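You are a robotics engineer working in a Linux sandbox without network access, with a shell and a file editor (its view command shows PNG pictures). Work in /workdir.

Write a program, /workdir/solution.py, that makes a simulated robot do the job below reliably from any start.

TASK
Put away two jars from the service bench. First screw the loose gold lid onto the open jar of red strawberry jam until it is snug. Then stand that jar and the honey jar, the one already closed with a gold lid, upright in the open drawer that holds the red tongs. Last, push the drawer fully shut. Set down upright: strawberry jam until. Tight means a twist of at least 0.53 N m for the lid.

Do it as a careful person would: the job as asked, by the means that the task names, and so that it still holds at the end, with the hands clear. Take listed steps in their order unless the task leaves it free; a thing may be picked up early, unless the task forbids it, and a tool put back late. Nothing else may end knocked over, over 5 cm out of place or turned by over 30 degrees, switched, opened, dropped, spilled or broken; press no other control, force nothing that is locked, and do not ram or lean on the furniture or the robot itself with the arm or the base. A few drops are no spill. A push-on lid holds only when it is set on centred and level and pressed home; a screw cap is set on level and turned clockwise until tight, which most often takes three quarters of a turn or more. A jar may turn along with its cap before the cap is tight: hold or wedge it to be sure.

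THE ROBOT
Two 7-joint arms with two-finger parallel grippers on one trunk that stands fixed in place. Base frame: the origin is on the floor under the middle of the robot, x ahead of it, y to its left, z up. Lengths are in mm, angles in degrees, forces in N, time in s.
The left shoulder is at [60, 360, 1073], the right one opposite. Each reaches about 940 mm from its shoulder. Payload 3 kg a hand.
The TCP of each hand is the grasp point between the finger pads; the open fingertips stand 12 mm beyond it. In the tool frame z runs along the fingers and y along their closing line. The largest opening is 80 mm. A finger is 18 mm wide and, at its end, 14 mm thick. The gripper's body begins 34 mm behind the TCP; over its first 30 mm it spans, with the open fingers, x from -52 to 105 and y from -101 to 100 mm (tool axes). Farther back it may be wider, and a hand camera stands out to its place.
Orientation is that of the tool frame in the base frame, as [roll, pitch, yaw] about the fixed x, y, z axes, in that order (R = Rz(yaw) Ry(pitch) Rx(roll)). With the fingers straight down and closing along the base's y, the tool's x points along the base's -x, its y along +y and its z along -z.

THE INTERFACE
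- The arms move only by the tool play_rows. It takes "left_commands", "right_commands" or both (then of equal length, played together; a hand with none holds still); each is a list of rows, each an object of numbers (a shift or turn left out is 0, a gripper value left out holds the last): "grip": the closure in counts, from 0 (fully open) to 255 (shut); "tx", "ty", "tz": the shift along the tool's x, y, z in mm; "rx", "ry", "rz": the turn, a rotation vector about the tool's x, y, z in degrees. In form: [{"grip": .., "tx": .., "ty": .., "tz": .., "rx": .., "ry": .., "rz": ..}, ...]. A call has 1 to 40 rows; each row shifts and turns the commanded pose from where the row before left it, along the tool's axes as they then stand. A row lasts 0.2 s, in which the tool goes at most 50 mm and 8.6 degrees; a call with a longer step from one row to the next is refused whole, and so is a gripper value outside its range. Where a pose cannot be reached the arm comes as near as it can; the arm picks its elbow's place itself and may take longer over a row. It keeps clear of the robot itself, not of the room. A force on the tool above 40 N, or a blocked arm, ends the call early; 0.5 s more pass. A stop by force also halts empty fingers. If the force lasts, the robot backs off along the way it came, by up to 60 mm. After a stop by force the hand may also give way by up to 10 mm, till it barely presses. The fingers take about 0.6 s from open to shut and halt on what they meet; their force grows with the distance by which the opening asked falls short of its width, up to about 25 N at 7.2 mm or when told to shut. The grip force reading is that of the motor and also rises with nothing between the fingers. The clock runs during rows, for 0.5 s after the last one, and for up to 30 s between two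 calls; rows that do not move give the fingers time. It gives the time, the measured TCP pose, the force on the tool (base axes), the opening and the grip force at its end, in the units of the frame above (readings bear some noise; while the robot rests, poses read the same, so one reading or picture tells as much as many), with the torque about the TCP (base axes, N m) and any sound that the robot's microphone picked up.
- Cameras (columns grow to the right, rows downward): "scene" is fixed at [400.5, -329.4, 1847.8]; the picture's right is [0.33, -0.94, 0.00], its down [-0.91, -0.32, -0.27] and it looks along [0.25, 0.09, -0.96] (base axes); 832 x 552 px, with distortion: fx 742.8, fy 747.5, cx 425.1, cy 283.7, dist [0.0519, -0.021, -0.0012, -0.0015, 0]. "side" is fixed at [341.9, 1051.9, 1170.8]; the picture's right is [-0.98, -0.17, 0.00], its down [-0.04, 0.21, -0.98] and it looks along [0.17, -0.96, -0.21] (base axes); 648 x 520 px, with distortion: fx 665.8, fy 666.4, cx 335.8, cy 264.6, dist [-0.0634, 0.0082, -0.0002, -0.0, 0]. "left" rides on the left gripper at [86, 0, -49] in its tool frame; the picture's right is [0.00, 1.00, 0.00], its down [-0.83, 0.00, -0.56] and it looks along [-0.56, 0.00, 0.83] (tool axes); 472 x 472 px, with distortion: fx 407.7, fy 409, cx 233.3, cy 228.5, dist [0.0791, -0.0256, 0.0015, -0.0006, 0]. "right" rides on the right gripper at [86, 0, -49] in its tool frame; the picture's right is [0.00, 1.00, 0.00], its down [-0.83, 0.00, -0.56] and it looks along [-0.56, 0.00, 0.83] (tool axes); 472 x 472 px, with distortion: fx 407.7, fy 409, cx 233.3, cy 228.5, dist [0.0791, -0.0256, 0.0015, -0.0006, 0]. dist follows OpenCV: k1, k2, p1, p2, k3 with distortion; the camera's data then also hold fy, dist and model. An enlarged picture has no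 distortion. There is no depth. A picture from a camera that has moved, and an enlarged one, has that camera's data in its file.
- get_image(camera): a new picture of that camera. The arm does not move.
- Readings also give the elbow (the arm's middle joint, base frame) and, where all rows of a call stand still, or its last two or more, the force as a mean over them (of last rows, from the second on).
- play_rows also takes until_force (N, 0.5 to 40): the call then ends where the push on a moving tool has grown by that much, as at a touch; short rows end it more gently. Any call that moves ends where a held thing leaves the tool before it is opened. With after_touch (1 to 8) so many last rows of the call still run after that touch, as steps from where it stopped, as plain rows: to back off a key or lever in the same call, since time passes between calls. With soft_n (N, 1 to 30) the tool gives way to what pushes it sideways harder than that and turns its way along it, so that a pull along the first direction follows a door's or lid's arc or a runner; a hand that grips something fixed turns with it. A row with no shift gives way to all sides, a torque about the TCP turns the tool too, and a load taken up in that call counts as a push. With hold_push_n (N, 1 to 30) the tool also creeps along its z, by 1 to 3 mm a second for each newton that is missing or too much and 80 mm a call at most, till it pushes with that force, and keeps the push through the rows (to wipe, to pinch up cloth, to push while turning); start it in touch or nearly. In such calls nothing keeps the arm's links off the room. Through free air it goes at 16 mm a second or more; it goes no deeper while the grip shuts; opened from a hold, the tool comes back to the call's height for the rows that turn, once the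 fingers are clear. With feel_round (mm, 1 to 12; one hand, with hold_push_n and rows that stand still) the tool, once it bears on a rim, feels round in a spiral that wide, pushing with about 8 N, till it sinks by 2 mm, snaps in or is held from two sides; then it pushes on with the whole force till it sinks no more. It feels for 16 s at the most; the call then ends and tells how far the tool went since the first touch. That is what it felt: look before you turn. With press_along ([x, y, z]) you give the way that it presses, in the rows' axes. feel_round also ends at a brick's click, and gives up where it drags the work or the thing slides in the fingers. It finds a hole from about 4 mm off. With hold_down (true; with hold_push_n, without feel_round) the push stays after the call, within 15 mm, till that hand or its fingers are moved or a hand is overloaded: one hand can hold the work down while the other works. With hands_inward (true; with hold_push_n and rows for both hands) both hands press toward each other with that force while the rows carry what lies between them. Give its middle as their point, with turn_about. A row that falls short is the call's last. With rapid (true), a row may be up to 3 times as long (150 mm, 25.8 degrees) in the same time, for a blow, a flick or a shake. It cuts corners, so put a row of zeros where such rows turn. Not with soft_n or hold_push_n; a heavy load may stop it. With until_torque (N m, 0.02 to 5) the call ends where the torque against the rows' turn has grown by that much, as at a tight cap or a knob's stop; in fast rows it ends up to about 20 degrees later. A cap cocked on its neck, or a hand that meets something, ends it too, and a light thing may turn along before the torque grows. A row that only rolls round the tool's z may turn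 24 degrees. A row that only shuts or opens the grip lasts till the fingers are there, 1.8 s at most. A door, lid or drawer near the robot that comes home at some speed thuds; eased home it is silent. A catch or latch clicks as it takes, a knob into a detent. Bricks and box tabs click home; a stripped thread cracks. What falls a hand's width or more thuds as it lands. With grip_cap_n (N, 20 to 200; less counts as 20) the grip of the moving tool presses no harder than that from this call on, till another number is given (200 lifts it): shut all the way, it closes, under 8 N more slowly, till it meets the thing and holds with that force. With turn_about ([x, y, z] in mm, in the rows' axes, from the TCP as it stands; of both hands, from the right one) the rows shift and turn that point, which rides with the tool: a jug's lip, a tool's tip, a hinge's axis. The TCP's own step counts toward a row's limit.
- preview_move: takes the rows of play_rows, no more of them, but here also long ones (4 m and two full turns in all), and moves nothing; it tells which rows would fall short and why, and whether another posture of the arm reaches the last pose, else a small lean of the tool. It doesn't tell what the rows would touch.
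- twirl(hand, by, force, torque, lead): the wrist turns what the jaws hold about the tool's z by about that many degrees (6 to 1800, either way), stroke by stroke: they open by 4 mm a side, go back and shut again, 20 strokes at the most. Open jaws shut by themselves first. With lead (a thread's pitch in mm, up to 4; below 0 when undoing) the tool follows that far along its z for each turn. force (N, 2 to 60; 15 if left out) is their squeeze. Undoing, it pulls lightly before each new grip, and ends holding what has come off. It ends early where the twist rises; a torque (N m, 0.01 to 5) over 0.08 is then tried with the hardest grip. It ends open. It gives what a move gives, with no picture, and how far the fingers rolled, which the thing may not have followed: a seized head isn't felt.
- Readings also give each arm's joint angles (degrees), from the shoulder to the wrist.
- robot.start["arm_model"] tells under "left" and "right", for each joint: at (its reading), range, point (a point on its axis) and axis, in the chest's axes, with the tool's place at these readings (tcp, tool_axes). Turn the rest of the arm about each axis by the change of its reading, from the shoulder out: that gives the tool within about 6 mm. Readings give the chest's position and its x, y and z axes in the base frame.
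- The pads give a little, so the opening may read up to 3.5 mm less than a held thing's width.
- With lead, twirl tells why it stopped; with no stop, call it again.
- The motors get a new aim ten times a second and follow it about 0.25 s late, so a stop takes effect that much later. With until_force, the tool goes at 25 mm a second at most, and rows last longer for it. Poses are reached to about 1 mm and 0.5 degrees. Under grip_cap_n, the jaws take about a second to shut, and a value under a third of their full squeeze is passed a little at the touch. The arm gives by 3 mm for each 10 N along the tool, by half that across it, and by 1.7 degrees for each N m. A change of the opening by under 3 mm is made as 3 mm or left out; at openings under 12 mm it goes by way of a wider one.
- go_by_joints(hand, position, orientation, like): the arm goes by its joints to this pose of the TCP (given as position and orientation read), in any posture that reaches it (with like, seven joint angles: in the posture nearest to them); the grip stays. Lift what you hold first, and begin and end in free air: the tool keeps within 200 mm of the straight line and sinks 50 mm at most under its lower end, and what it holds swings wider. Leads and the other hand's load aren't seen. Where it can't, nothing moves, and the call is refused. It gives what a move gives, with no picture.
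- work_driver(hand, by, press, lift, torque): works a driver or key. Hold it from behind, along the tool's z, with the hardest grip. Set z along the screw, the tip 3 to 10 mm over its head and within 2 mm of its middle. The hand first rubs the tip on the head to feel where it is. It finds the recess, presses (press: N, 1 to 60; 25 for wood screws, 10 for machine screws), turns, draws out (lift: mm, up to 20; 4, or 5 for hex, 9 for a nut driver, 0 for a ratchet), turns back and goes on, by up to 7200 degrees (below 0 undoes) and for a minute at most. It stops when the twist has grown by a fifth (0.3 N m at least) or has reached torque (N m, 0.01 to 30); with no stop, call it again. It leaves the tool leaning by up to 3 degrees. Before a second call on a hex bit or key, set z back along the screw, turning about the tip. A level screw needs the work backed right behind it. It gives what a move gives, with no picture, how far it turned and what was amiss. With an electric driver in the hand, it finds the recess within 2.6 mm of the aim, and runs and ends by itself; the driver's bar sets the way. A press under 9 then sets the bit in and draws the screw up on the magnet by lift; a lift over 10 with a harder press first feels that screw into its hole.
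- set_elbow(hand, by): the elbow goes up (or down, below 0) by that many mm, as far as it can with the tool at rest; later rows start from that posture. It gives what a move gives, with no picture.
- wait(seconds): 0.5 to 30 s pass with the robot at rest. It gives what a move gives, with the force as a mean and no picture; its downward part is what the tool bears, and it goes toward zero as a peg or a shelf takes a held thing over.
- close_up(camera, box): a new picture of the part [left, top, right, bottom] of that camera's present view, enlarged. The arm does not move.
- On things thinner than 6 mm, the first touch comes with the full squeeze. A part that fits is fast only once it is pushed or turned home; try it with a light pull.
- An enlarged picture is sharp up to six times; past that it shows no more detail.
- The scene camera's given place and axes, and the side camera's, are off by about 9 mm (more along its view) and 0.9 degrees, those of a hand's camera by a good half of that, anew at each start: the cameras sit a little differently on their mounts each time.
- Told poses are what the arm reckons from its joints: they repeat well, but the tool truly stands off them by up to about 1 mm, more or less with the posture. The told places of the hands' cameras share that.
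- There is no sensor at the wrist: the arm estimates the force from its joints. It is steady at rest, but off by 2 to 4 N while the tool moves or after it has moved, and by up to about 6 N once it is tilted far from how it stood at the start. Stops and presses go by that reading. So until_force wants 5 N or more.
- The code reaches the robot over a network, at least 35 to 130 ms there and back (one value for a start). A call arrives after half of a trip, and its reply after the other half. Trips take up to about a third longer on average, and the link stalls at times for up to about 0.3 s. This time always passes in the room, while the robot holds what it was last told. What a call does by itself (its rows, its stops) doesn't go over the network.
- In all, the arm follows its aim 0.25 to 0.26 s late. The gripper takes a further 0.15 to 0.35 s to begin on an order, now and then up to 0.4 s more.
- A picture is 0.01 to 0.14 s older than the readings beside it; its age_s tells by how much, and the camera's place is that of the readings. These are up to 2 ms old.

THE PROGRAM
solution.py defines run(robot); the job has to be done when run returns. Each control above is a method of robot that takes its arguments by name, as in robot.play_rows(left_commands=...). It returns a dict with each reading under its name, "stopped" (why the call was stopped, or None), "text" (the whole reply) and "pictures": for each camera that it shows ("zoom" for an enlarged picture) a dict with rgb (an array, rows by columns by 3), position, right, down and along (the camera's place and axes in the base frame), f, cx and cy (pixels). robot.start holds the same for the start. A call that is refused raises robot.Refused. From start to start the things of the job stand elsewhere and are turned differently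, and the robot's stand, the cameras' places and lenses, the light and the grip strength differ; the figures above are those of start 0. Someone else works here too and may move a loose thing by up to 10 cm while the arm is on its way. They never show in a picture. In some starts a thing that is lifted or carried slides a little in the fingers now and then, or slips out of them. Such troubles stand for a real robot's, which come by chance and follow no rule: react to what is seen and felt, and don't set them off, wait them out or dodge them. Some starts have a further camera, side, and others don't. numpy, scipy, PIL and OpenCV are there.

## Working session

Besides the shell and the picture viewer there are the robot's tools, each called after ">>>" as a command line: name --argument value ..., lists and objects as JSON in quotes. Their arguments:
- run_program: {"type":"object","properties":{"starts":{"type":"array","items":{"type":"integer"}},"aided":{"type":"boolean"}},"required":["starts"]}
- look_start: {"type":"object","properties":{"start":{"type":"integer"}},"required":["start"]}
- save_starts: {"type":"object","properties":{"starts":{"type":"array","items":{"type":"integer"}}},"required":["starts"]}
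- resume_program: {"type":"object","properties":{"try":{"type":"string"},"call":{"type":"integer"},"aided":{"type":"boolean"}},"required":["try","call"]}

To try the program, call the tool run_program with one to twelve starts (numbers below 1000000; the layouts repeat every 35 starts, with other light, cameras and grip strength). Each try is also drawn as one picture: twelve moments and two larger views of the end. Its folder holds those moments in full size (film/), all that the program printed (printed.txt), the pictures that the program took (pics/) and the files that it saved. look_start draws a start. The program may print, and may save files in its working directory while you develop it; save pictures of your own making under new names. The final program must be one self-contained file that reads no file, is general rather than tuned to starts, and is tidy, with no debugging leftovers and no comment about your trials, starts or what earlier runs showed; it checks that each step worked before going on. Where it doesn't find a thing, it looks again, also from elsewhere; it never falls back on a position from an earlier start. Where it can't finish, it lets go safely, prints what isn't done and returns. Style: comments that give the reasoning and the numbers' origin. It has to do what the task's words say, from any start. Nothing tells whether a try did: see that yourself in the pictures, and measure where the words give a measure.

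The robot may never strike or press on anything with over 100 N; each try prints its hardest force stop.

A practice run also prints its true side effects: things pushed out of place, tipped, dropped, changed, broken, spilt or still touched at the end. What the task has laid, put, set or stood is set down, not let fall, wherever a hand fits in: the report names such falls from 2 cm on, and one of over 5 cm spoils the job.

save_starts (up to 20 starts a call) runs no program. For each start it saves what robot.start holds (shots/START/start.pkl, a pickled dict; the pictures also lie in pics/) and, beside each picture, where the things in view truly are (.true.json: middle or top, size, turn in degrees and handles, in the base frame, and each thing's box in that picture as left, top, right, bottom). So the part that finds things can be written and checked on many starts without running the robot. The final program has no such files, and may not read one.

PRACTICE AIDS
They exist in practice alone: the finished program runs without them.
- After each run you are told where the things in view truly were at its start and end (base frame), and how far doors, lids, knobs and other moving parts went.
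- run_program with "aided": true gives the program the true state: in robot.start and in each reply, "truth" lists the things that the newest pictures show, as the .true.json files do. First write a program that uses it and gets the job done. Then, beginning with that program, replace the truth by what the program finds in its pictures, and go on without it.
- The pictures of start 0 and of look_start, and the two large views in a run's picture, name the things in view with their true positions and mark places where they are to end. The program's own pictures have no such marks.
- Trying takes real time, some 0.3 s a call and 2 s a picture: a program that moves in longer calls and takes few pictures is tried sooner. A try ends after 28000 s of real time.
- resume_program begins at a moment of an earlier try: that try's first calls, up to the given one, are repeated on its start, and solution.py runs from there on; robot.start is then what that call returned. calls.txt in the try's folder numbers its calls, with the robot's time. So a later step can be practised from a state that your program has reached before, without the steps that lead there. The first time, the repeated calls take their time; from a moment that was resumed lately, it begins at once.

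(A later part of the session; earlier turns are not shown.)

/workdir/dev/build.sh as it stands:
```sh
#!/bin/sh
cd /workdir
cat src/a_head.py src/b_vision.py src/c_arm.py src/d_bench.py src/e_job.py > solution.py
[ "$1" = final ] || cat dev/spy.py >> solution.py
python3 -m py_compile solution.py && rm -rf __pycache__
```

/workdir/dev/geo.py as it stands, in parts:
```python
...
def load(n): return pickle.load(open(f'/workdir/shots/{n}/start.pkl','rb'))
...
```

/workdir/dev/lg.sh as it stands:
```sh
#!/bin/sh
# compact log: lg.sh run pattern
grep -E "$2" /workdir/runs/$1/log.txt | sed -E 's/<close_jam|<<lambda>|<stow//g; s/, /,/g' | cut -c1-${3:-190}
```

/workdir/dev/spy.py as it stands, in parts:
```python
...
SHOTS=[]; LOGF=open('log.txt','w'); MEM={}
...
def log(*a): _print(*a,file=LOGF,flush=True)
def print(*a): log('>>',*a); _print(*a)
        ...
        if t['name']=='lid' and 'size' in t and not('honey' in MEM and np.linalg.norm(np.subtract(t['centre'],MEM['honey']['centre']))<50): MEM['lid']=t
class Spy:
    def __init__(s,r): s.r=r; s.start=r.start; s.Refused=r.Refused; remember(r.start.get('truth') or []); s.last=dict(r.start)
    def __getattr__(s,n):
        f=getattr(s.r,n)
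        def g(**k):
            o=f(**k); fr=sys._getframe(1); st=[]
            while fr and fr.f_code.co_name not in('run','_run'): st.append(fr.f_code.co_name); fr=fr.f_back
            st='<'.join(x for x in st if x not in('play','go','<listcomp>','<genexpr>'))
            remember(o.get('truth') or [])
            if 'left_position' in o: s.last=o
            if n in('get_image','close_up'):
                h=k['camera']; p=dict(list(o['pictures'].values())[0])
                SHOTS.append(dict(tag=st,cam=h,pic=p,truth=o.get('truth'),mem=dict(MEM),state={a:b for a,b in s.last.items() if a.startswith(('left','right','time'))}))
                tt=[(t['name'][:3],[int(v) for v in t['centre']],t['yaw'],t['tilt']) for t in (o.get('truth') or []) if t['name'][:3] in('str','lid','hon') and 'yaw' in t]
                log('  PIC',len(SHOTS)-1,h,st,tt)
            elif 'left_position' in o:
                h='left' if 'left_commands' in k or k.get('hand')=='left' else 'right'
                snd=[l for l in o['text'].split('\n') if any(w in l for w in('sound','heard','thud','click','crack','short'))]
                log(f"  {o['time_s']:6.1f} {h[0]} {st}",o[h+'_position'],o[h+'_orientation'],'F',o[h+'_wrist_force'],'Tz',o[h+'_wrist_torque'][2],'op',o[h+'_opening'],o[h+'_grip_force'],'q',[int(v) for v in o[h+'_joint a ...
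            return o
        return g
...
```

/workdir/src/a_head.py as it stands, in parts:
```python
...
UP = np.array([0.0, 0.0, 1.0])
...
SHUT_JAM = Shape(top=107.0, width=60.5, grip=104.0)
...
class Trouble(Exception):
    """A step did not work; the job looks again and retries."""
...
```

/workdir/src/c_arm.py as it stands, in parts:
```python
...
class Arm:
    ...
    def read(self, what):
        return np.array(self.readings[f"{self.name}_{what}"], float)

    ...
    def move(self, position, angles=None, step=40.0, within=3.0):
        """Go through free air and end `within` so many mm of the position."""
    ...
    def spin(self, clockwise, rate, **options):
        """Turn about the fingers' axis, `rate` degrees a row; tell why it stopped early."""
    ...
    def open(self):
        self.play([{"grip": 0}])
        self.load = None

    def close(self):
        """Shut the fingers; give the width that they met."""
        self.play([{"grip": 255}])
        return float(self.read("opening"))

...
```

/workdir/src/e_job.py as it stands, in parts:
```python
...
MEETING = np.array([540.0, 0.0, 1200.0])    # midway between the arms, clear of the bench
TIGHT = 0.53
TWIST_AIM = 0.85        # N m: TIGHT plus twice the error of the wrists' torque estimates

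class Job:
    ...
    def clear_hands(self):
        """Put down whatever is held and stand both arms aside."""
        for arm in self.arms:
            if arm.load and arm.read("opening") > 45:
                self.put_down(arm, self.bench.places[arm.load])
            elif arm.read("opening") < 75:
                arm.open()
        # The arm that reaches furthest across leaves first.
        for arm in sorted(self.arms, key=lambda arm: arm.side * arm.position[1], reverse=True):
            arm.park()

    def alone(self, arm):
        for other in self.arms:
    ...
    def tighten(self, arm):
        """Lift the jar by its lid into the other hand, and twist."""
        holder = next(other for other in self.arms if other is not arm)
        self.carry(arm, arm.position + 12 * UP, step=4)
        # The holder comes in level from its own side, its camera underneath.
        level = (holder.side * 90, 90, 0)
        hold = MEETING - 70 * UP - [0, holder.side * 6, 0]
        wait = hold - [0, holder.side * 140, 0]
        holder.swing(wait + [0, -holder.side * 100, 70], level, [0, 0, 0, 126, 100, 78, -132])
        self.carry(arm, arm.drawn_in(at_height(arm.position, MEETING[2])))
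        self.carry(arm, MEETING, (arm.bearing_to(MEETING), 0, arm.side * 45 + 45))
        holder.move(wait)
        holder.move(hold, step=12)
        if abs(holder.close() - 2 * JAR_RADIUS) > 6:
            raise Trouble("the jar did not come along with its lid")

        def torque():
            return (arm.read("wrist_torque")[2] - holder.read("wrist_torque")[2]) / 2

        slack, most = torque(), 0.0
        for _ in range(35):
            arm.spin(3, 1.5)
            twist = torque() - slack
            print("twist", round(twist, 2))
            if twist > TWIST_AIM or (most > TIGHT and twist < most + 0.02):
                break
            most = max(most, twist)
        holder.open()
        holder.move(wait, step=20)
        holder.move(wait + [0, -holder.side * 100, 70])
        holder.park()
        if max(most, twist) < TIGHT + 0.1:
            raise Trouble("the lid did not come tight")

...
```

>>> resume_program --try "runs/007_start1" --call 60 --aided true

```text
start 1: the program ran to its end; ended at 141 s after 38 calls; force stops 0; side effects: spare jam is still touched; picture: runs/008_start1/film.png
truly, at the start (base frame, mm): strawberry jam jar middle [690.0, -199.0, 951.0], turned -80.0 degrees; honey jar middle [712.0, 185.0, 948.0], turned -131.0 degrees; second left service bench drawer middle [679.0, 77.0, 626.0], slid to 240.0 (shut 0.0, open 655.0); lid middle [712.0, 185.0, 992.0], turned -131.0 degrees; lid middle [615.0, -60.0, 907.0], turned -90.0 degrees; toast rack middle [850.0, 170.0, 960.0], turned -90.0 degrees
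truly, at the end (base frame, mm): strawberry jam jar middle [539.0, 2.0, 1143.0], turned 106.0 degrees; honey jar middle [712.0, 185.0, 948.0], turned -131.0 degrees; second left service bench drawer middle [679.0, 77.0, 626.0], slid to 240.0 (shut 0.0, open 655.0); lid middle [539.0, 1.0, 1191.0], turned 11.0 degrees; lid middle [712.0, 185.0, 992.0], turned -131.0 degrees; toast rack middle [850.0, 170.0, 960.0], turned -90.0 degrees
truly, parts that move: second left service bench drawer slides from 0 (shut) to 655 (open) mm: 240 at the start, 240 to 240 on the way, 240 at the end; top left service bench drawer slides from 0 (shut) to 655 (open) mm: 0 at the start, 0 to 0 on the way, 0 at the end; sandwich press switch turns from -7 (shut) to 7 (open) degrees: -7 at the start, -7 to -7 on the way, -7 at the end; sandwich press lid turns from 0 (shut) to 100 (open) degrees: -0 at the start, -0 to -0 on the way, -0 at the end
99.0] [-1.1, 0.5, -4.2] [-0.32, 0.12, 0.64] 59.5 34.9 | L [-0.1, 3.0, -4.0] [-0.55, -0.06, -0.3] 71.0 {'str': ([539.0, 1.0, 1143.0], 115.0, 1), 'lid': ([539.0, 0.0, 1191.0], 29.0, 1)}
24 R -75.6 [539.2, -0.2, 1198.9] [0.7, 0.8, -3.1] [-0.25, 0.29, 0.6] 59.5 34.7 | L [-0.7, 2.1, -2.8] [-0.37, -0.27, -0.37] 71.0 {'str': ([539.0, 1.0, 1143.0], 115.0, 0), 'lid': ([539.0, 0.0, 1191.0], 26.0, 0)}
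27 R -79.0 [539.3, 0.6, 1198.9] [-0.7, 1.1, -3.2] [0.02, 0.34, 0.51] 59.2 35.4 | L [-1.1, 0.3, -3.8] [-0.47, -0.31, -0.05] 70.7 {'str': ([539.0, 2.0, 1143.0], 112.0, 1), 'lid': ([539.0, 1.0, 1191.0], 23.0, 1)}
30 R -82.5 [539.5, 0.6, 1198.8] [0.7, 2.6, -3.4] [-0.05, 0.47, 0.31] 59.2 34.6 | L [-1.4, -0.7, -3.8] [-0.41, -0.34, 0.24] 69.8 {'str': ([539.0, 2.0, 1143.0], 108.0, 1), 'lid': ([539.0, 1.0, 1191.0], 19.0, 1)}
33 R -85.4 [539.7, 0.6, 1198.9] [-1.0, 3.4, -2.3] [-0.12, 0.39, 0.38] 59.2 34.9 | L [-0.6, -0.5, -3.0] [-0.29, -0.22, 0.08] 69.4 {'str': ([539.0, 2.0, 1143.0], 105.0, 1), 'lid': ([539.0, 1.0, 1191.0], 16.0, 1)}
36 R -87.5 [539.2, 0.2, 1198.8] [-2.4, 2.6, -2.8] [-0.15, 0.28, 0.82] 59.2 34.7 | L [-0.5, 0.3, -2.3] [-0.15, -0.26, -0.33] 69.1 {'str': ([539.0, 2.0, 1143.0], 104.0, 1), 'lid': ([539.0, 1.0, 1191.0], 14.0, 1)}
39 R -90.2 [539.3, 0.3, 1198.7] [-0.8, 3.0, -2.9] [-0.27, 0.69, 0.88] 59.2 34.9 | L [0.1, 0.4, -2.2] [-0.17, -0.34, -0.39] 69.1 {'str': ([539.0, 2.0, 1143.0], 104.0, 1), 'lid': ([539.0, 1.0, 1191.0], 12.0, 1)}
42 R -93.3 [539.3, 0.5, 1198.9] [-2.6, 2.7, -2.6] [-0.25, 0.43, 0.94] 59.5 35.0 | L [0.1, 0.2, -2.2] [-0.18, -0.26, -0.48] 69.1 {'str': ([539.0, 2.0, 1143.0], 104.0, 1), 'lid': ([539.0, 1.0, 1191.0], 9.0, 1)}
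back R -92.9 [539.0, 0.0, 1198.9] [-1.9, 2.4, -1.9] [-0.23, 0.34, 0.67] 59.5 34.7 | L [-0.7, 0.5, -2.5] [-0.11, -0.34, -0.16] 69.1 {'str': ([539.0, 2.0, 1143.0], 104.0, 1), 'lid': ([539.0, 1.0, 1191.0], 10.0, 1)}
back R -92.3 [539.9, 0.6, 1199.3] [-0.7, 1.5, -3.5] [-0.25, 0.3, 0.36] 59.5 35.4 | L [-0.1, 0.9, -3.2] [-0.25, -0.12, 0.01] 69.1 {'str': ([540.0, 2.0, 1144.0], 105.0, 1), 'lid': ([540.0, 1.0, 1192.0], 10.0, 1)}
back R -92.0 [539.4, 0.6, 1199.1] [-0.6, 1.4, -2.8] [-0.34, 0.35, 0.35] 59.5 35.0 | L [-0.5, 2.4, -3.2] [-0.26, -0.29, 0.07] 69.1 {'str': ([539.0, 2.0, 1144.0], 105.0, 1), 'lid': ([539.0, 1.0, 1192.0], 11.0, 1)}
open R -92.0 [540.1, 0.0, 1198.5] [1.2, 0.4, 0.3] [-0.18, 0.11, 0.11] 80.0 0.0 | L [-2.3, 2.9, -2.7] [-0.26, -0.28, 0.32] 69.1 {'str': ([539.0, 2.0, 1143.0], 106.0, 1), 'lid': ([539.0, 1.0, 1191.0], 11.0, 1)}
```

```bash
cd /workdir && python3 - <<'EOF'
s=open('/workdir/src/e_job.py').read()
i=s.index("        slack, most = torque(), 0.0"); j=s.index("        holder.open()\n        holder.move(wait, step=20)")
s=s[:i]+'''        # The glass may turn in the holder till it wedges, so a pause in the rise is no end.
        slack, twist = torque(), 0.0
        for step in range(1, 61):
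            arm.spin(3, 1.5)
            twist = max(twist, torque() - slack)
            if twist > TWIST_AIM:
                break
            if step % 20 == 0:
                self.regrip(arm, MEETING, 60)
        print("twist", round(twist, 2), step)
'''+s[j:]
s=s.replace("if max(most, twist) < TIGHT + 0.1:","if twist < TIGHT + 0.1:")
s=s.replace("TWIST_AIM = 0.85 ","TWIST_AIM = 0.8 ")
s=s.replace("level = (holder.side * 90, 90, 0)","level = (holder.side * 90, 89.9, 0)")
s=s.replace('''            arm.open()
            arm.move(centre + (SHUT_JAM.grip + 3) * UP, arm.angles + [0, 0, 150 if stroke < 2 else 90])
            if abs(arm.close() - SHUT_JAM.width) > 5:
                raise Trouble("the lid was lost from the jar")
        arm.load = "jam jar"
''','''            self.regrip(arm, centre + (SHUT_JAM.grip + 2) * UP, 150 if stroke < 2 else 90)

    def regrip(self, arm, position, back):
        """Let go of the lid, turn back so many degrees and grip it afresh."""
        arm.open()
        arm.move(position + 6 * UP, within=10)
        arm.spin(-back, 20)
        arm.move(position, within=1.5)
        if abs(arm.close() - SHUT_JAM.width) > 5:
            raise Trouble("the lid was lost from the jar")
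        arm.load = "jam jar"
''')
open('/workdir/src/e_job.py','w').write(s)
s=open('/workdir/dev/spy.py').read()
s=s.replace("""*snd)""","""*snd,tr(o) if h=='right' or 1 else '')""")
s=s.replace("class Spy:","""LAST={}
def tr(o):
    out=[]
    for t in o.get('truth') or []:
        if t['name'][:3] in('str','lid','hon') and 'yaw' in t:
            k=t['name'][:3]
            if k=='lid' and 'honey' in MEM and np.linalg.norm(np.subtract(t['centre'],MEM['honey']['centre']))<50: continue
            v=([int(v) for v in t['centre']],int(t['yaw']),t['tilt'])
            if LAST.get(k)!=v: LAST[k]=v; out.append(f'{k}{v[0]}y{v[1]}t{v[2]}')
    return ' '.join(out)
class Spy:""")
s=s.replace("log('  PIC',len(SHOTS)-1,h,st,tt)","log('  PIC',len(SHOTS)-1,h,st.replace('picture<','').replace('look<',''),tr(o))")
s=s.replace("o['stopped'][:110]","o['stopped'].split('):')[-1][:110]")
open('/workdir/dev/spy.py','w').write(s)
EOF
dev/build.sh
```

```text
(no output)
```

>>> run_program --starts '[0,4,7,22,25,30,9,13]' --aided true

```text
start 0: the program crashed; ended at 127 s after 67 calls; force stops 0; side effects: none; picture: runs/009_start0/film.png
truly, at the start (base frame, mm): strawberry jam jar middle [802.0, -372.0, 951.0], turned 33.0 degrees; honey jar middle [710.0, -122.0, 948.0], turned -142.0 degrees; second left service bench drawer middle [679.0, -223.0, 626.0], slid to 240.0 (shut 0.0, open 655.0); lid middle [710.0, -122.0, 992.0], turned -142.0 degrees; toast rack middle [915.0, -67.0, 960.0], turned -90.0 degrees
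truly, at the end (base frame, mm): strawberry jam jar middle [774.0, -345.0, 951.0], turned 39.0 degrees; honey jar middle [710.0, -122.0, 948.0], turned -142.0 degrees; second left service bench drawer middle [679.0, -223.0, 626.0], slid to 240.0 (shut 0.0, open 655.0)
truly, parts that move: second left service bench drawer slides from 0 (shut) to 655 (open) mm: 240 at the start, 240 to 240 on the way, 240 at the end; top left service bench drawer slides from 0 (shut) to 655 (open) mm: 0 at the start, 0 to 0 on the way, 0 at the end; toaster browning dial turns from 0 (shut) to 250 (open) degrees: 100 at the start, 100 to 100 on the way, 100 at the end; toaster cancel button slides from 0 (shut) to 2 (open) mm: -0 at the start, -0 to -0 on the way, -0 at the end; sandwich press switch turns from -7 (shut) to 7 (open) degrees: -7 at the start, -7 to -7 on the way, -7 at the end; sandwich press lid turns from 0 (shut) to 100 (open) degrees: -0 at the start, -0 to -0 on the way, -0 at the end; toaster lever slides from 0 (shut) to 76 (open) mm: -0 at the start, -0 to -0 on the way, -0 at the end
Looking again: the lid was lost from the jar.
Traceback (most recent call last):
  File "solution.py", line 1094, in run
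    try: _run(Spy(robot))
         ~~~~^^^^^^^^^^^^
  File "solution.py", line 1046, in run
    Job(robot).run()
    ~~~~~~~~~~~~~~^^
  File "solution.py", line 715, in run
    self.steps[0][1]()
    ~~~~~~~~~~~~~~~~^^
  File "solution.py", line 902, in close_jam
    arm = self.make_handy(["jam jar", "lid"], [a for a in self.arms if self.berth(a) is not None])
  File "solution.py", line 886, in make_handy
    if (shifts := self.bench.plan(names, arm)) is not None]
                  ~~~~~~~~~~~~~~~^^^^^^^^^^^^
  File "solution.py", line 677, in plan
    unhandy = [name for name in names if not trial.is_handy(name, arm)]
                                             ~~~~~~~~~~~~~~^^^^^^^^^^^
  File "solution.py", line 609, in is_handy
    return not crowded and bool(self.grasps(name, arm))
                                ~~~~~~~~~~~^^^^^^^^^^^
  File "solution.py", line 591, in grasps
    place = self.places[name]
            ~~~~~~~~~~~^^^^^^
KeyError: 'lid'

start 4: the program ran to its end; ended at 284 s after 133 calls; force stops 0; side effects: none; picture: runs/009_start4/film.png
truly, at the start (base frame, mm): strawberry jam jar middle [755.0, -687.0, 951.0], turned -149.0 degrees; honey jar middle [977.0, -492.0, 948.0], turned -81.0 degrees; second left service bench drawer middle [747.0, -567.0, 626.0], slid to 240.0 (shut 0.0, open 655.0); lid middle [695.0, -620.0, 907.0], turned -135.0 degrees
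truly, at the end (base frame, mm): strawberry jam jar middle [730.0, -635.0, 661.0], turned -61.0 degrees; honey jar middle [815.0, -552.0, 658.0], turned -119.0 degrees; second left service bench drawer middle [916.0, -737.0, 626.0], slid to -0.0 (shut 0.0, open 655.0)
truly, parts that move: second left service bench drawer slides from 0 (shut) to 655 (open) mm: 240 at the start, -0 to 240 on the way, -0 at the end; toaster browning dial turns from 0 (shut) to 250 (open) degrees: 100 at the start, 100 to 100 on the way, 100 at the end; toaster cancel button slides from 0 (shut) to 2 (open) mm: -0 at the start, -0 to -0 on the way, -0 at the end; sandwich press lid turns from 0 (shut) to 100 (open) degrees: -0 at the start, -0 to -0 on the way, -0 at the end; top left service bench drawer slides from 0 (shut) to 655 (open) mm: 0 at the start, 0 to 0 on the way, 0 at the end; sandwich press switch turns from -7 (shut) to 7 (open) degrees: -7 at the start, -7 to -7 on the way, -7 at the end; toaster lever slides from 0 (shut) to 76 (open) mm: -0 at the start, -0 to -0 on the way, -0 at the end; third left service bench drawer slides from 0 (shut) to 655 (open) mm: 0 at the start, 0 to 0 on the way, 0 at the end
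twist 0.83 8
stowed 3.25 0.7136942148208618
stowed 0.7905694150420949 0.7030436992645264
short 0.6732532700360991

start 7: the program ran to its end; ended at 481 s after 273 calls; force stops 0; side effects: none; picture: runs/009_start7/film.png
truly, at the start (base frame, mm): strawberry jam jar middle [735.0, -204.0, 951.0], turned 174.0 degrees; second left service bench drawer inside top [651.0, 77.0, 610.0], turned -90.0 degrees; honey jar middle [541.0, 31.0, 948.0], turned -152.0 degrees; second left service bench drawer middle [579.0, 77.0, 626.0], slid to 240.0 (shut 0.0, open 655.0); toast rack middle [758.0, 170.0, 960.0], turned -90.0 degrees; lid middle [541.0, 31.0, 992.0], turned -152.0 degrees; lid middle [523.0, -60.0, 907.0], turned -90.0 degrees; toaster cancel button middle [925.0, 200.0, 938.0], slid to -0.0 (shut 0.0, open 2.0); toaster browning dial middle [922.0, 140.0, 938.0], turned to 100.0 degrees (shut 0.0, open 250.0)
truly, at the end (base frame, mm): strawberry jam jar middle [380.0, 24.0, 661.0], turned -93.0 degrees; second left service bench drawer inside top [651.0, 77.0, 610.0], turned -90.0 degrees; honey jar middle [377.0, 223.0, 658.0], turned -125.0 degrees; second left service bench drawer middle [579.0, 77.0, 626.0], slid to 240.0 (shut 0.0, open 655.0)
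truly, parts that move: second left service bench drawer slides from 0 (shut) to 655 (open) mm: 240 at the start, 240 to 240 on the way, 240 at the end; toaster cancel button slides from 0 (shut) to 2 (open) mm: -0 at the start, -0 to -0 on the way, -0 at the end; toaster browning dial turns from 0 (shut) to 250 (open) degrees: 100 at the start, 100 to 100 on the way, 100 at the end; top left service bench drawer slides from 0 (shut) to 655 (open) mm: 0 at the start, 0 to 0 on the way, 0 at the end; toaster lever slides from 0 (shut) to 76 (open) mm: -0 at the start, -0 to -0 on the way, -0 at the end; sandwich press switch turns from -7 (shut) to 7 (open) degrees: -7 at the start, -7 to -7 on the way, -7 at the end; sandwich press lid turns from 0 (shut) to 100 (open) degrees: -0 at the start, -0 to -0 on the way, -0 at the end
Looking again: the lid stands awkwardly.
twist 0.82 8
stowed 3.952847075210474 0.7281967401504517
stowed 1.0606601717798212 0.7216876149177551
Looking again: the left arm cannot reach [214. 122. 645.].
Looking again: the left arm cannot reach [214. 122. 645.].
Looking again: the left arm cannot reach [214. 122. 645.].
Looking again: the left arm cannot reach [214. 122. 645.].
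Looking again: the left arm cannot reach [214. 122. 645.].
Looking again: the left arm cannot reach [214. 122. 645.].
Looking again: the left arm cannot reach [214. 122. 645.].
Not done: push the drawer shut.

start 22: the program ran to its end; ended at 283 s after 135 calls; force stops 0; side effects: none; picture: runs/009_start22/film.png
truly, at the start (base frame, mm): strawberry jam jar middle [935.0, -559.0, 951.0], turned 108.0 degrees; honey jar middle [911.0, -310.0, 948.0], turned -73.0 degrees; second left service bench drawer middle [829.0, -173.0, 626.0], slid to 240.0 (shut 0.0, open 655.0)
truly, at the end (base frame, mm): strawberry jam jar middle [869.0, -231.0, 661.0], turned -127.0 degrees; honey jar middle [870.0, -109.0, 658.0], turned -78.0 degrees; second left service bench drawer middle [1069.0, -173.0, 626.0], slid to -0.0 (shut 0.0, open 655.0)
truly, parts that move: second left service bench drawer slides from 0 (shut) to 655 (open) mm: 240 at the start, -0 to 240 on the way, -0 at the end; sandwich press switch turns from -7 (shut) to 7 (open) degrees: -7 at the start, -7 to -7 on the way, -7 at the end; sandwich press lid turns from 0 (shut) to 100 (open) degrees: -0 at the start, -0 to -0 on the way, -0 at the end; top left service bench drawer slides from 0 (shut) to 655 (open) mm: 0 at the start, 0 to 0 on the way, 0 at the end; toaster browning dial turns from 0 (shut) to 250 (open) degrees: 100 at the start, 100 to 100 on the way, 100 at the end; toaster cancel button slides from 0 (shut) to 2 (open) mm: -0 at the start, -0 to -0 on the way, -0 at the end; third left service bench drawer slides from 0 (shut) to 655 (open) mm: 0 at the start, 0 to 0 on the way, 0 at the end; left service bench cupboard door turns from 0 (shut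) to 94 (open) degrees: 0 at the start, 0 to 0 on the way, 0 at the end
twist 0.93 9
stowed 2.358495283014151 0.6446673274040222
stowed 1.0606601717798212 0.6768700480461121
short 0.6682047307224934

start 25: the program ran to its end; ended at 324 s after 156 calls; force stops 0; side effects: none; picture: runs/009_start25/film.png
truly, at the start (base frame, mm): strawberry jam jar middle [985.0, -280.0, 951.0], turned 16.0 degrees; honey jar middle [800.0, 11.0, 948.0], turned 77.0 degrees; second left service bench drawer middle [779.0, -23.0, 626.0], slid to 240.0 (shut 0.0, open 655.0); lid middle [800.0, 11.0, 992.0], turned 77.0 degrees; lid middle [780.0, -98.0, 907.0], turned -90.0 degrees
truly, at the end (base frame, mm): strawberry jam jar middle [804.0, -84.0, 661.0], turned 109.0 degrees; honey jar middle [811.0, 115.0, 658.0], turned 107.0 degrees; second left service bench drawer middle [1019.0, -23.0, 626.0], slid to -0.0 (shut 0.0, open 655.0)
truly, parts that move: second left service bench drawer slides from 0 (shut) to 655 (open) mm: 240 at the start, -0 to 240 on the way, -0 at the end; sandwich press switch turns from -7 (shut) to 7 (open) degrees: -7 at the start, -7 to -7 on the way, -7 at the end; sandwich press lid turns from 0 (shut) to 100 (open) degrees: -0 at the start, -0 to -0 on the way, -0 at the end; toaster browning dial turns from 0 (shut) to 250 (open) degrees: 100 at the start, 100 to 100 on the way, 100 at the end; top left service bench drawer slides from 0 (shut) to 655 (open) mm: 0 at the start, 0 to 0 on the way, 0 at the end; toaster cancel button slides from 0 (shut) to 2 (open) mm: -0 at the start, -0 to -0 on the way, -0 at the end; toaster lever slides from 0 (shut) to 76 (open) mm: -0 at the start, -0 to -0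 on the way, -0 at the end; third left service bench drawer slides from 0 (shut) to 655 (open) mm: 0 at the start, 0 to 0 on the way, 0 at the end
Looking again: the jam jar stands awkwardly.
twist 0.84 5
stowed 11.567735301259274 0.6938467025756836
stowed 1.8027756377319946 0.6750745177268982
short -1.794432352232974

start 30: the program ran to its end; ended at 266 s after 121 calls; force stops 0; side effects: none; picture: runs/009_start30/film.png
truly, at the start (base frame, mm): strawberry jam jar middle [816.0, 10.0, 951.0], turned 72.0 degrees; honey jar middle [519.0, 526.0, 948.0], turned 40.0 degrees; second left service bench drawer middle [567.0, 322.0, 626.0], slid to 240.0 (shut 0.0, open 655.0); lid middle [519.0, 526.0, 992.0], turned 40.0 degrees; toast rack middle [643.0, 581.0, 960.0], turned -45.0 degrees; lid middle [639.0, 252.0, 907.0], turned -45.0 degrees; toaster cancel button middle [725.0, 654.0, 938.0], slid to -0.0 (shut 0.0, open 2.0); toaster browning dial middle [765.0, 609.0, 938.0], turned to 100.0 degrees (shut 0.0, open 250.0)
truly, at the end (base frame, mm): strawberry jam jar middle [492.0, 445.0, 661.0], turned -19.0 degrees; honey jar middle [577.0, 361.0, 658.0], turned 65.0 degrees; second left service bench drawer middle [737.0, 492.0, 626.0], slid to -0.0 (shut 0.0, open 655.0)
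truly, parts that move: second left service bench drawer slides from 0 (shut) to 655 (open) mm: 240 at the start, -0 to 240 on the way, -0 at the end; toaster cancel button slides from 0 (shut) to 2 (open) mm: -0 at the start, -0 to -0 on the way, -0 at the end; toaster browning dial turns from 0 (shut) to 250 (open) degrees: 100 at the start, 100 to 100 on the way, 100 at the end; sandwich press switch turns from -7 (shut) to 7 (open) degrees: -7 at the start, -7 to -7 on the way, -7 at the end; top left service bench drawer slides from 0 (shut) to 655 (open) mm: 0 at the start, 0 to 0 on the way, 0 at the end; toaster lever slides from 0 (shut) to 76 (open) mm: -0 at the start, -0 to -0 on the way, -0 at the end; third left service bench drawer slides from 0 (shut) to 655 (open) mm: 0 at the start, 0 to 0 on the way, 0 at the end
twist 0.88 8
stowed 2.3048861143232218 0.7190061211585999
stowed 1.0307764064044151 0.7141020894050598
short 0.25262142988273695

start 9: the program ran to its end; ended at 423 s after 242 calls; force stops 0; side effects: none; picture: runs/009_start9/film.png
truly, at the start (base frame, mm): strawberry jam jar middle [669.0, -233.0, 951.0], turned -177.0 degrees; honey jar middle [849.0, 100.0, 948.0], turned -3.0 degrees; second left service bench drawer middle [679.0, 277.0, 626.0], slid to 240.0 (shut 0.0, open 655.0); lid middle [680.0, -3.0, 907.0], turned -90.0 degrees; lid middle [849.0, 100.0, 992.0], turned -3.0 degrees; slice of bread middle [947.0, -260.0, 929.0]
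truly, at the end (base frame, mm): strawberry jam jar middle [471.0, 213.0, 661.0], turned -87.0 degrees; honey jar middle [474.0, 364.0, 658.0], turned 9.0 degrees; second left service bench drawer middle [679.0, 277.0, 626.0], slid to 240.0 (shut 0.0, open 655.0)
truly, parts that move: second left service bench drawer slides from 0 (shut) to 655 (open) mm: 240 at the start, 240 to 240 on the way, 240 at the end; sandwich press switch turns from -7 (shut) to 7 (open) degrees: -7 at the start, -7 to -7 on the way, -7 at the end; sandwich press lid turns from 0 (shut) to 100 (open) degrees: -0 at the start, -0 to -0 on the way, -0 at the end; top left service bench drawer slides from 0 (shut) to 655 (open) mm: 0 at the start, 0 to 0 on the way, 0 at the end; left service bench cupboard door turns from 0 (shut) to 94 (open) degrees: 0 at the start, 0 to 0 on the way, 0 at the end; toaster browning dial turns from 0 (shut) to 250 (open) degrees: 100 at the start, 100 to 100 on the way, 100 at the end; toaster lever slides from 0 (shut) to 76 (open) mm: -0 at the start, -0 to -0 on the way, -0 at the end; toaster cancel button slides from 0 (shut) to 2 (open) mm: -0 at the start, -0 to -0 on the way, -0 at the end
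twist 0.88 9
stowed 3.020761493398643 0.7718797326087952
Looking again: the left arm was stopped: stopped in row 5 (left hand): the held thing left the tool; the commanded pose is now the measured one.
Looking again: the honey jar slipped out of the left hand.
stowed 1.4142135623730951 0.7547447681427002
Looking again: the left arm cannot reach [310. 314. 800.].
Looking again: the left arm cannot reach [310. 314. 800.].
Looking again: the left arm cannot reach [310. 314. 800.].
Looking again: the left arm cannot reach [310. 314. 800.].
Looking again: the left arm cannot reach [310. 314. 800.].
Looking again: the left arm cannot reach [310. 314. 800.].
Not done: push the drawer shut.

start 13: the program ran to its end; ended at 500 s after 283 calls; force stops 0; side effects: none; picture: runs/009_start13/film.png
truly, at the start (base frame, mm): strawberry jam jar middle [818.0, 102.0, 951.0], turned 40.0 degrees; honey jar middle [746.0, 285.0, 948.0], turned 21.0 degrees; second left service bench drawer middle [629.0, 127.0, 626.0], slid to 240.0 (shut 0.0, open 655.0); lid middle [746.0, 285.0, 992.0], turned 21.0 degrees; lid middle [630.0, 94.0, 907.0], turned -90.0 degrees; toast rack middle [865.0, 324.0, 960.0], turned -90.0 degrees
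truly, at the end (base frame, mm): strawberry jam jar middle [428.0, 261.0, 661.0], turned -101.0 degrees; honey jar middle [426.0, 142.0, 658.0], turned 28.0 degrees; second left service bench drawer middle [629.0, 127.0, 626.0], slid to 240.0 (shut 0.0, open 655.0)
truly, parts that move: second left service bench drawer slides from 0 (shut) to 655 (open) mm: 240 at the start, 240 to 240 on the way, 240 at the end; toaster browning dial turns from 0 (shut) to 250 (open) degrees: 100 at the start, 100 to 100 on the way, 100 at the end; toaster cancel button slides from 0 (shut) to 2 (open) mm: -0 at the start, -0 to -0 on the way, -0 at the end; toaster lever slides from 0 (shut) to 76 (open) mm: -0 at the start, -0 to -0 on the way, -0 at the end; sandwich press lid turns from 0 (shut) to 100 (open) degrees: -0 at the start, -0 to -0 on the way, -0 at the end; top left service bench drawer slides from 0 (shut) to 655 (open) mm: 0 at the start, 0 to 0 on the way, 0 at the end; sandwich press switch turns from -7 (shut) to 7 (open) degrees: -7 at the start, -7 to -7 on the way, -7 at the end
twist 0.84 10
stowed 1.4577379737113252 0.6804726719856262
Looking again: the left arm was stopped: stopped in row 6 (left hand): the held thing left the tool; the commanded pose is now the measured one.
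stowed 0.9013878188659973 0.6719184517860413
Looking again: the left arm cannot reach [264. 163. 645.].
Looking again: the left arm cannot reach [264. 163. 645.].
Looking again: the left arm cannot reach [264. 163. 645.].
Looking again: the left arm cannot reach [264. 163. 645.].
Looking again: the left arm cannot reach [264. 163. 645.].
Looking again: the left arm cannot reach [264. 163. 645.].
Looking again: the left arm cannot reach [264. 163. 645.].
Not done: push the drawer shut.
```

```bash
cd /workdir && echo START0; dev/lg.sh 009_start0 'set_lid|run_lid|>>' 250 | sed -E 's/q \[[^]]*\]//' | tail -32; echo START9; grep -B5 -A8 'held thing left' runs/009_start9/log.txt | sed -E 's/<close_jam|<<lambda>|<stow//g; s/, /,/g; s/q \[[^]]*\]//' | cut -c1-260 | head -60
```

```text
START0
    29.0 r move<rise<travel<set_lid_on [463.9,-200.5,1201.0] [-179.9,-21.9,-179.6] F [-0.2,-0.6,0.5] Tz 0.13 op 80.0 0.0   
    34.4 r swing<travel<set_lid_on [676.3,-293.8,1200.3] [-179.8,0.1,6.2] F [-1.5,1.3,0.1] Tz -0.05 op 80.0 0.2   
    36.3 r move<travel<set_lid_on [676.7,-293.9,1059.5] [179.6,0.1,6.1] F [-0.4,0.5,-0.1] Tz 0.04 op 80.0 0.0   
  PIC 7 right sight<pinpoint<set_lid_on 
    42.1 r move<pinpoint<set_lid_on [681.2,-297.5,1058.8] [179.7,0.2,-174.1] F [-0.4,-0.5,-0.6] Tz 0.1 op 80.0 0.1   
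  PIC 8 right sight<pinpoint<set_lid_on 
    50.4 r feel<take<set_lid_on [681.8,-297.4,914.9] [-179.7,-0.1,-173.5] F [-0.8,0.4,-0.5] Tz 0.29 op 80.0 0.1   
    52.3 r close<take<set_lid_on [681.8,-297.3,914.9] [-179.7,-0.1,-173.5] F [-0.9,0.4,-0.5] Tz 0.3 op 60.1 25.1   
    55.4 r move<carry<set_lid_on [681.7,-298.4,1060.7] [179.8,-0.2,-173.5] F [-0.4,0.8,-0.3] Tz 0.04 op 60.1 24.7   lid[680,-298,1053]y-90t0
    57.8 r move<carry<set_lid_on [797.8,-367.3,1080.5] [179.7,0.2,134.1] F [-0.3,-0.7,0.1] Tz -0.05 op 60.1 25.6   lid[797,-366,1073]y-142t1
  PIC 9 right sight<pinpoint<set_lid_on lid[797,-365,1072]y-142t1
    63.6 r move<pinpoint<set_lid_on [803.3,-371.2,1080.7] [179.7,0.1,-45.7] F [0.3,0.1,-0.1] Tz 0.13 op 59.7 24.2   lid[804,-372,1073]y34t1
  PIC 10 right sight<pinpoint<set_lid_on 
    65.9 r move<set_lid_on [802.4,-371.5,1026.8] [-179.9,-0.1,-45.2] F [-0.6,-0.6,0.4] Tz 0.16 op 59.7 24.0   lid[803,-372,1019]y35t0
    66.7 r move<set_lid_on [801.8,-372.9,1026.8] [-179.9,-0.1,-45.2] F [-0.4,-0.2,0.4] Tz 0.12 op 59.7 23.9   lid[803,-374,1019]y35t0
    67.5 r move<set_lid_on [802.8,-372.3,1026.8] [-179.9,-0.1,-45.7] F [-0.6,-0.7,-0.2] Tz 0.03 op 59.7 23.9   lid[804,-373,1019]y34t0
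    71.2 r feel<set_lid_on [802.9,-371.9,1018.0] [-179.9,-0.1,-45.7] F [0.4,0.0,0.8] Tz 0.25 op 59.7 24.2  STOP  the force on the tool changed by as much as was asked; the commanded pose now lies on the row's line,as far  lid
    79.3 r set_lid_on [803.2,-367.7,1010.8] [179.6,0.1,-45.9] F [-1.0,0.8,0.3] Tz 0.12 op 59.5 23.8  STOP  it sank and bears again,or is held from two sides; the commanded pose is now the measured one str[803,-368,952]y28t1 l
    82.9 r spin<run_lid_down [803.9,-368.9,1008.8] [-179.8,0.1,164.3] F [-2.4,-1.5,12.0] Tz 0.04 op 59.5 23.7   str[803,-368,952]y0t0 lid[803,-368,1001]y-116t0
    84.5 r open<regrip<run_lid_down [803.8,-369.2,1008.7] [-179.9,0.1,164.3] F [0.1,0.2,-0.1] Tz -0.03 op 79.6 0.1   str[803,-368,951]y-1t0
    85.4 r move<regrip<run_lid_down [802.6,-370.7,1004.5] [-180.0,-0.6,164.3] F [-1.3,0.6,0.5] Tz -0.03 op 79.6 0.0   
    87.6 r spin<regrip<run_lid_down [801.6,-370.8,1004.0] [179.5,0.2,-45.5] F [-0.3,0.3,-0.4] Tz 0.08 op 79.6 0.0   
    88.4 r move<regrip<run_lid_down [803.2,-372.6,1006.0] [-179.9,0.0,-45.7] F [-1.3,-0.3,-0.8] Tz 0.1 op 79.6 0.1   
    90.3 r close<regrip<run_lid_down [803.5,-372.4,1006.1] [180.0,0.0,-45.7] F [0.0,-0.2,-0.5] Tz 0.01 op 60.1 24.8   str[801,-369,952]y-1t0 lid[801,-369,1001]y-117t0
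    94.0 r spin<run_lid_down [805.3,-372.3,1004.2] [179.9,0.9,164.6] F [2.8,-1.2,12.6] Tz 0.1 op 60.1 24.9   str[809,-373,952]y-29t0 lid[808,-373,1000]y94t0
    95.6 r open<regrip<run_lid_down [805.3,-372.4,1004.2] [-180.0,0.9,164.5] F [-0.9,-0.2,-0.4] Tz -0.02 op 80.0 0.2   str[807,-380,951]y-30t0 lid[807,-380,1000]y93t0
    96.5 r move<regrip<run_lid_down [800.4,-372.3,1003.0] [179.7,-0.9,164.5] F [-0.5,0.5,0.4] Tz 0.15 op 80.0 0.1   
    98.7 r spin<regrip<run_lid_down [800.8,-371.6,1004.1] [179.6,0.8,-45.4] F [1.1,1.3,0.6] Tz 0.06 op 80.0 0.1   str[794,-346,952]y42t0 lid[794,-346,1000]y165t0
    99.5 r move<regrip<run_lid_down [801.9,-373.4,1004.7] [179.9,0.2,-45.8] F [-0.5,-0.5,0.3] Tz 0.12 op 80.0 0.0   str[794,-346,951]y42t0 lid[794,-346,1000]y164t0
   100.3 r move<regrip<run_lid_down [802.8,-371.6,1006.4] [-179.7,0.0,-45.8] F [-1.4,0.3,0.1] Tz 0.06 op 80.0 0.1   
   102.0 r close<regrip<run_lid_down [802.8,-372.2,1006.5] [-179.5,-0.1,-45.5] F [0.1,-0.9,0.6] Tz 0.14 op 0.0 17.5   str[774,-345,952]y39t0 lid[774,-345,1000]y162t0
>> Looking again: the lid was lost from the jar.
START9
   171.6 l move<travel<fetch<make_handy [820.5,105.4,1059.4] [-180.0,-20.0,-18.4] F [-2.5,-0.6,-1.1] Tz 0.23 op 80.0 0.1   
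  PIC 12 left sight<fetch<make_handy 
   172.7 l move<take<fetch<make_handy [830.1,105.6,1052.2] [-180.0,-20.0,-18.4] F [-1.3,2.4,0.5] Tz 0.17 op 80.0 0.1   
   176.7 l feel<take<fetch<make_handy [849.5,98.2,995.7] [-180.0,-19.9,-18.9] F [0.1,0.8,-0.4] Tz 0.1 op 80.0 0.1   
   178.4 l close<take<fetch<make_handy [849.7,98.5,995.9] [179.9,-20.0,-18.8] F [0.3,1.6,-0.3] Tz 0.05 op 58.8 29.1   hon[849,99,948]y-3t0
   180.2 l move<carry<put_down<make_handy [849.4,98.8,1021.0] [179.9,-19.9,-18.3] F [-1.5,2.5,0.1] Tz 0.0 op 48.8 0.0  STOP  the held thing left the tool; the commanded pose is now the measured one hon[846,99,949]y-3t2
>> Looking again: the left arm was stopped: stopped in row 5 (left hand): the held thing left the tool; the commanded pose is now the measured one.
   181.1 l move<carry<put_down<clear_hands [849.3,98.6,1020.9] [179.9,-19.9,-18.3] F [-1.5,3.0,1.0] Tz 0.07 op 0.0 21.9   hon[847,97,948]y-9t0
>> Looking again: the honey jar slipped out of the left hand.
   182.5 l open<clear_hands [849.3,98.6,1021.1] [179.9,-19.9,-18.3] F [-1.4,2.9,0.9] Tz 0.06 op 80.0 0.0   
   184.5 l move<rise<travel<park<clear_hands [822.7,108.3,1200.1] [179.9,-20.0,-18.8] F [-0.8,1.5,0.4] Tz -0.04 op 80.0 0.2   
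   188.7 l swing<travel<park<clear_hands [299.8,500.0,1300.5] [-179.8,0.2,-179.8] F [-2.2,-0.3,-0.5] Tz 0.15 op 80.0 0.0   
   191.1 r swing<travel<survey [480.4,-419.4,1339.7] [-179.9,0.2,145.0] F [-1.3,0.0,-0.5] Tz 0.16 op 80.0 0.2   
  PIC 13 right survey 
   192.8 r swing<travel<survey [480.3,-419.8,1339.7] [179.9,0.1,-179.9] F [1.3,0.4,0.1] Tz 0.03 op 80.0 0.0   
```

```bash
cd /workdir && for r in 7 9 13; do grep -m4 -E 'shut_drawer.*short' runs/009_start$r/log.txt | sed -E 's/, /,/g; s/F \[[^]]*\]//' | cut -c1-330 | head -2; done; grep -h -A3 'awkwardly' runs/009_start{7,25}/log.txt | head -0; for r in 7 25; do grep -B7 'awkwardly' runs/009_start$r/log.txt | sed -E 's/<close_jam|<<lambda>|<stow//g; s/, /,/g; s/F \[.*q \[[^]]*\]//' | cut -c1-200; done
python3 - <<'EOF'
import pickle
s=pickle.load(open('/workdir/shots/1/start.pkl','rb')); print(s['arm_model']['left']['range'],s['arm_model']['right']['range'])
EOF
```

```text
   255.4 l move<shut_drawer [213.2,121.5,707.6] [179.9,6.8,-180.0]  Tz -0.01 op 0.0 21.5 q [-61,-39,147,152,119,15,-28]  left hand out of reach,approached as far as the arm can: row 6 (row 6: the arm would meet the robot's body; short by 5.0 mm and 0.0 degrees) 
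   256.1 l move<shut_drawer [213.5,121.7,707.9] [179.9,6.8,-180.0]  Tz -0.01 op 0.0 20.9 q [-62,-39,147,152,119,15,-28]  left hand out of reach,approached as far as the arm can: row 1 (row 1: the arm would meet the robot's body; short by 5.0 mm and 0.0 degrees) 
   271.5 l move<travel<shut_drawer [310.2,314.3,910.5] [-180.0,0.0,179.9]  Tz 0.08 op 79.6 0.2 q [-46,-94,78,173,79,95,-39]  left hand out of reach,approached as far as the arm can: row 10 (row 10: the arm would meet the robot's body; short by 36.0 mm and 0.0 degrees) 
   272.3 l move<travel<shut_drawer [310.2,313.8,910.5] [-179.9,0.0,179.9]  Tz 0.08 op 79.6 0.1 q [-46,-94,78,173,79,95,-39]  left hand out of reach,approached as far as the arm can: row 1 (row 1: the arm would meet the robot's body; short by 13.0 mm and 0.0 degrees) 
   268.7 l move<shut_drawer [264.3,163.0,706.6] [-180.0,7.1,179.7]  Tz 0.08 op 0.0 28.1 q [-75,-39,147,152,124,16,-47]  left hand out of reach,approached as far as the arm can: row 6 (row 6: the arm would meet the robot's body; short by 4.0 mm and 0.0 degrees) 
   269.5 l move<shut_drawer [264.3,163.0,706.8] [-179.9,7.1,179.7]  Tz 0.09 op 0.0 28.0 q [-75,-39,147,152,124,16,-47]  left hand out of reach,approached as far as the arm can: row 1 (row 1: the arm would meet the robot's body; short by 5.0 mm and 0.0 degrees) 
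    24.4 l move<travel<look_in_drawer<measure_drawer<survey [375.1,93.6,1130.3] [179.7,-22.3,179.5]   
  PIC 6 left look_in_drawer<measure_drawer<survey 
    27.1 l move<rise<travel<park<alone<fetch<make_handy [375.0,93.7,1200.7] [-179.8,-21.7,179.9]   
    29.7 l swing<travel<park<alone<fetch<make_handy [299.8,500.7,1300.2] [180.0,0.0,179.9]   
    33.7 r swing<travel<fetch<make_handy [504.7,-71.7,1200.3] [179.8,-20.2,33.2]   
    35.5 r move<travel<fetch<make_handy [504.6,-71.5,1059.4] [-179.6,-20.0,32.9]   
  PIC 7 right sight<fetch<make_handy 
>> Looking again: the lid stands awkwardly.
  PIC 6 right look_in_drawer<measure_drawer<survey 
    28.3 r move<rise<travel<fetch<make_handy [572.0,-8.4,1199.5] [-179.9,-21.9,178.3]   
    34.1 r swing<travel<fetch<make_handy [905.0,-280.1,1200.1] [-180.0,-49.9,5.4]   
    35.8 r move<travel<fetch<make_handy [904.5,-279.4,1059.8] [-180.0,-49.9,5.4]   
  PIC 7 right sight<fetch<make_handy 
    36.8 r move<fetch<make_handy [931.6,-285.3,1059.8] [179.9,-50.1,5.4]   
  PIC 8 right sight<fetch<make_handy 
>> Looking again: the jam jar stands awkwardly.
[[-164.0, 164.0], [-99.0, 99.0], [-164.0, 164.0], [6.0, 174.0], [-164.0, 164.0], [-33.0, 179.0], [-209.0, 119.0]] [[-164.0, 164.0], [-99.0, 99.0], [-164.0, 164.0], [6.0, 174.0], [-164.0, 164.0], [-33.0, 179.0], [-209.0, 119.0]]
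```

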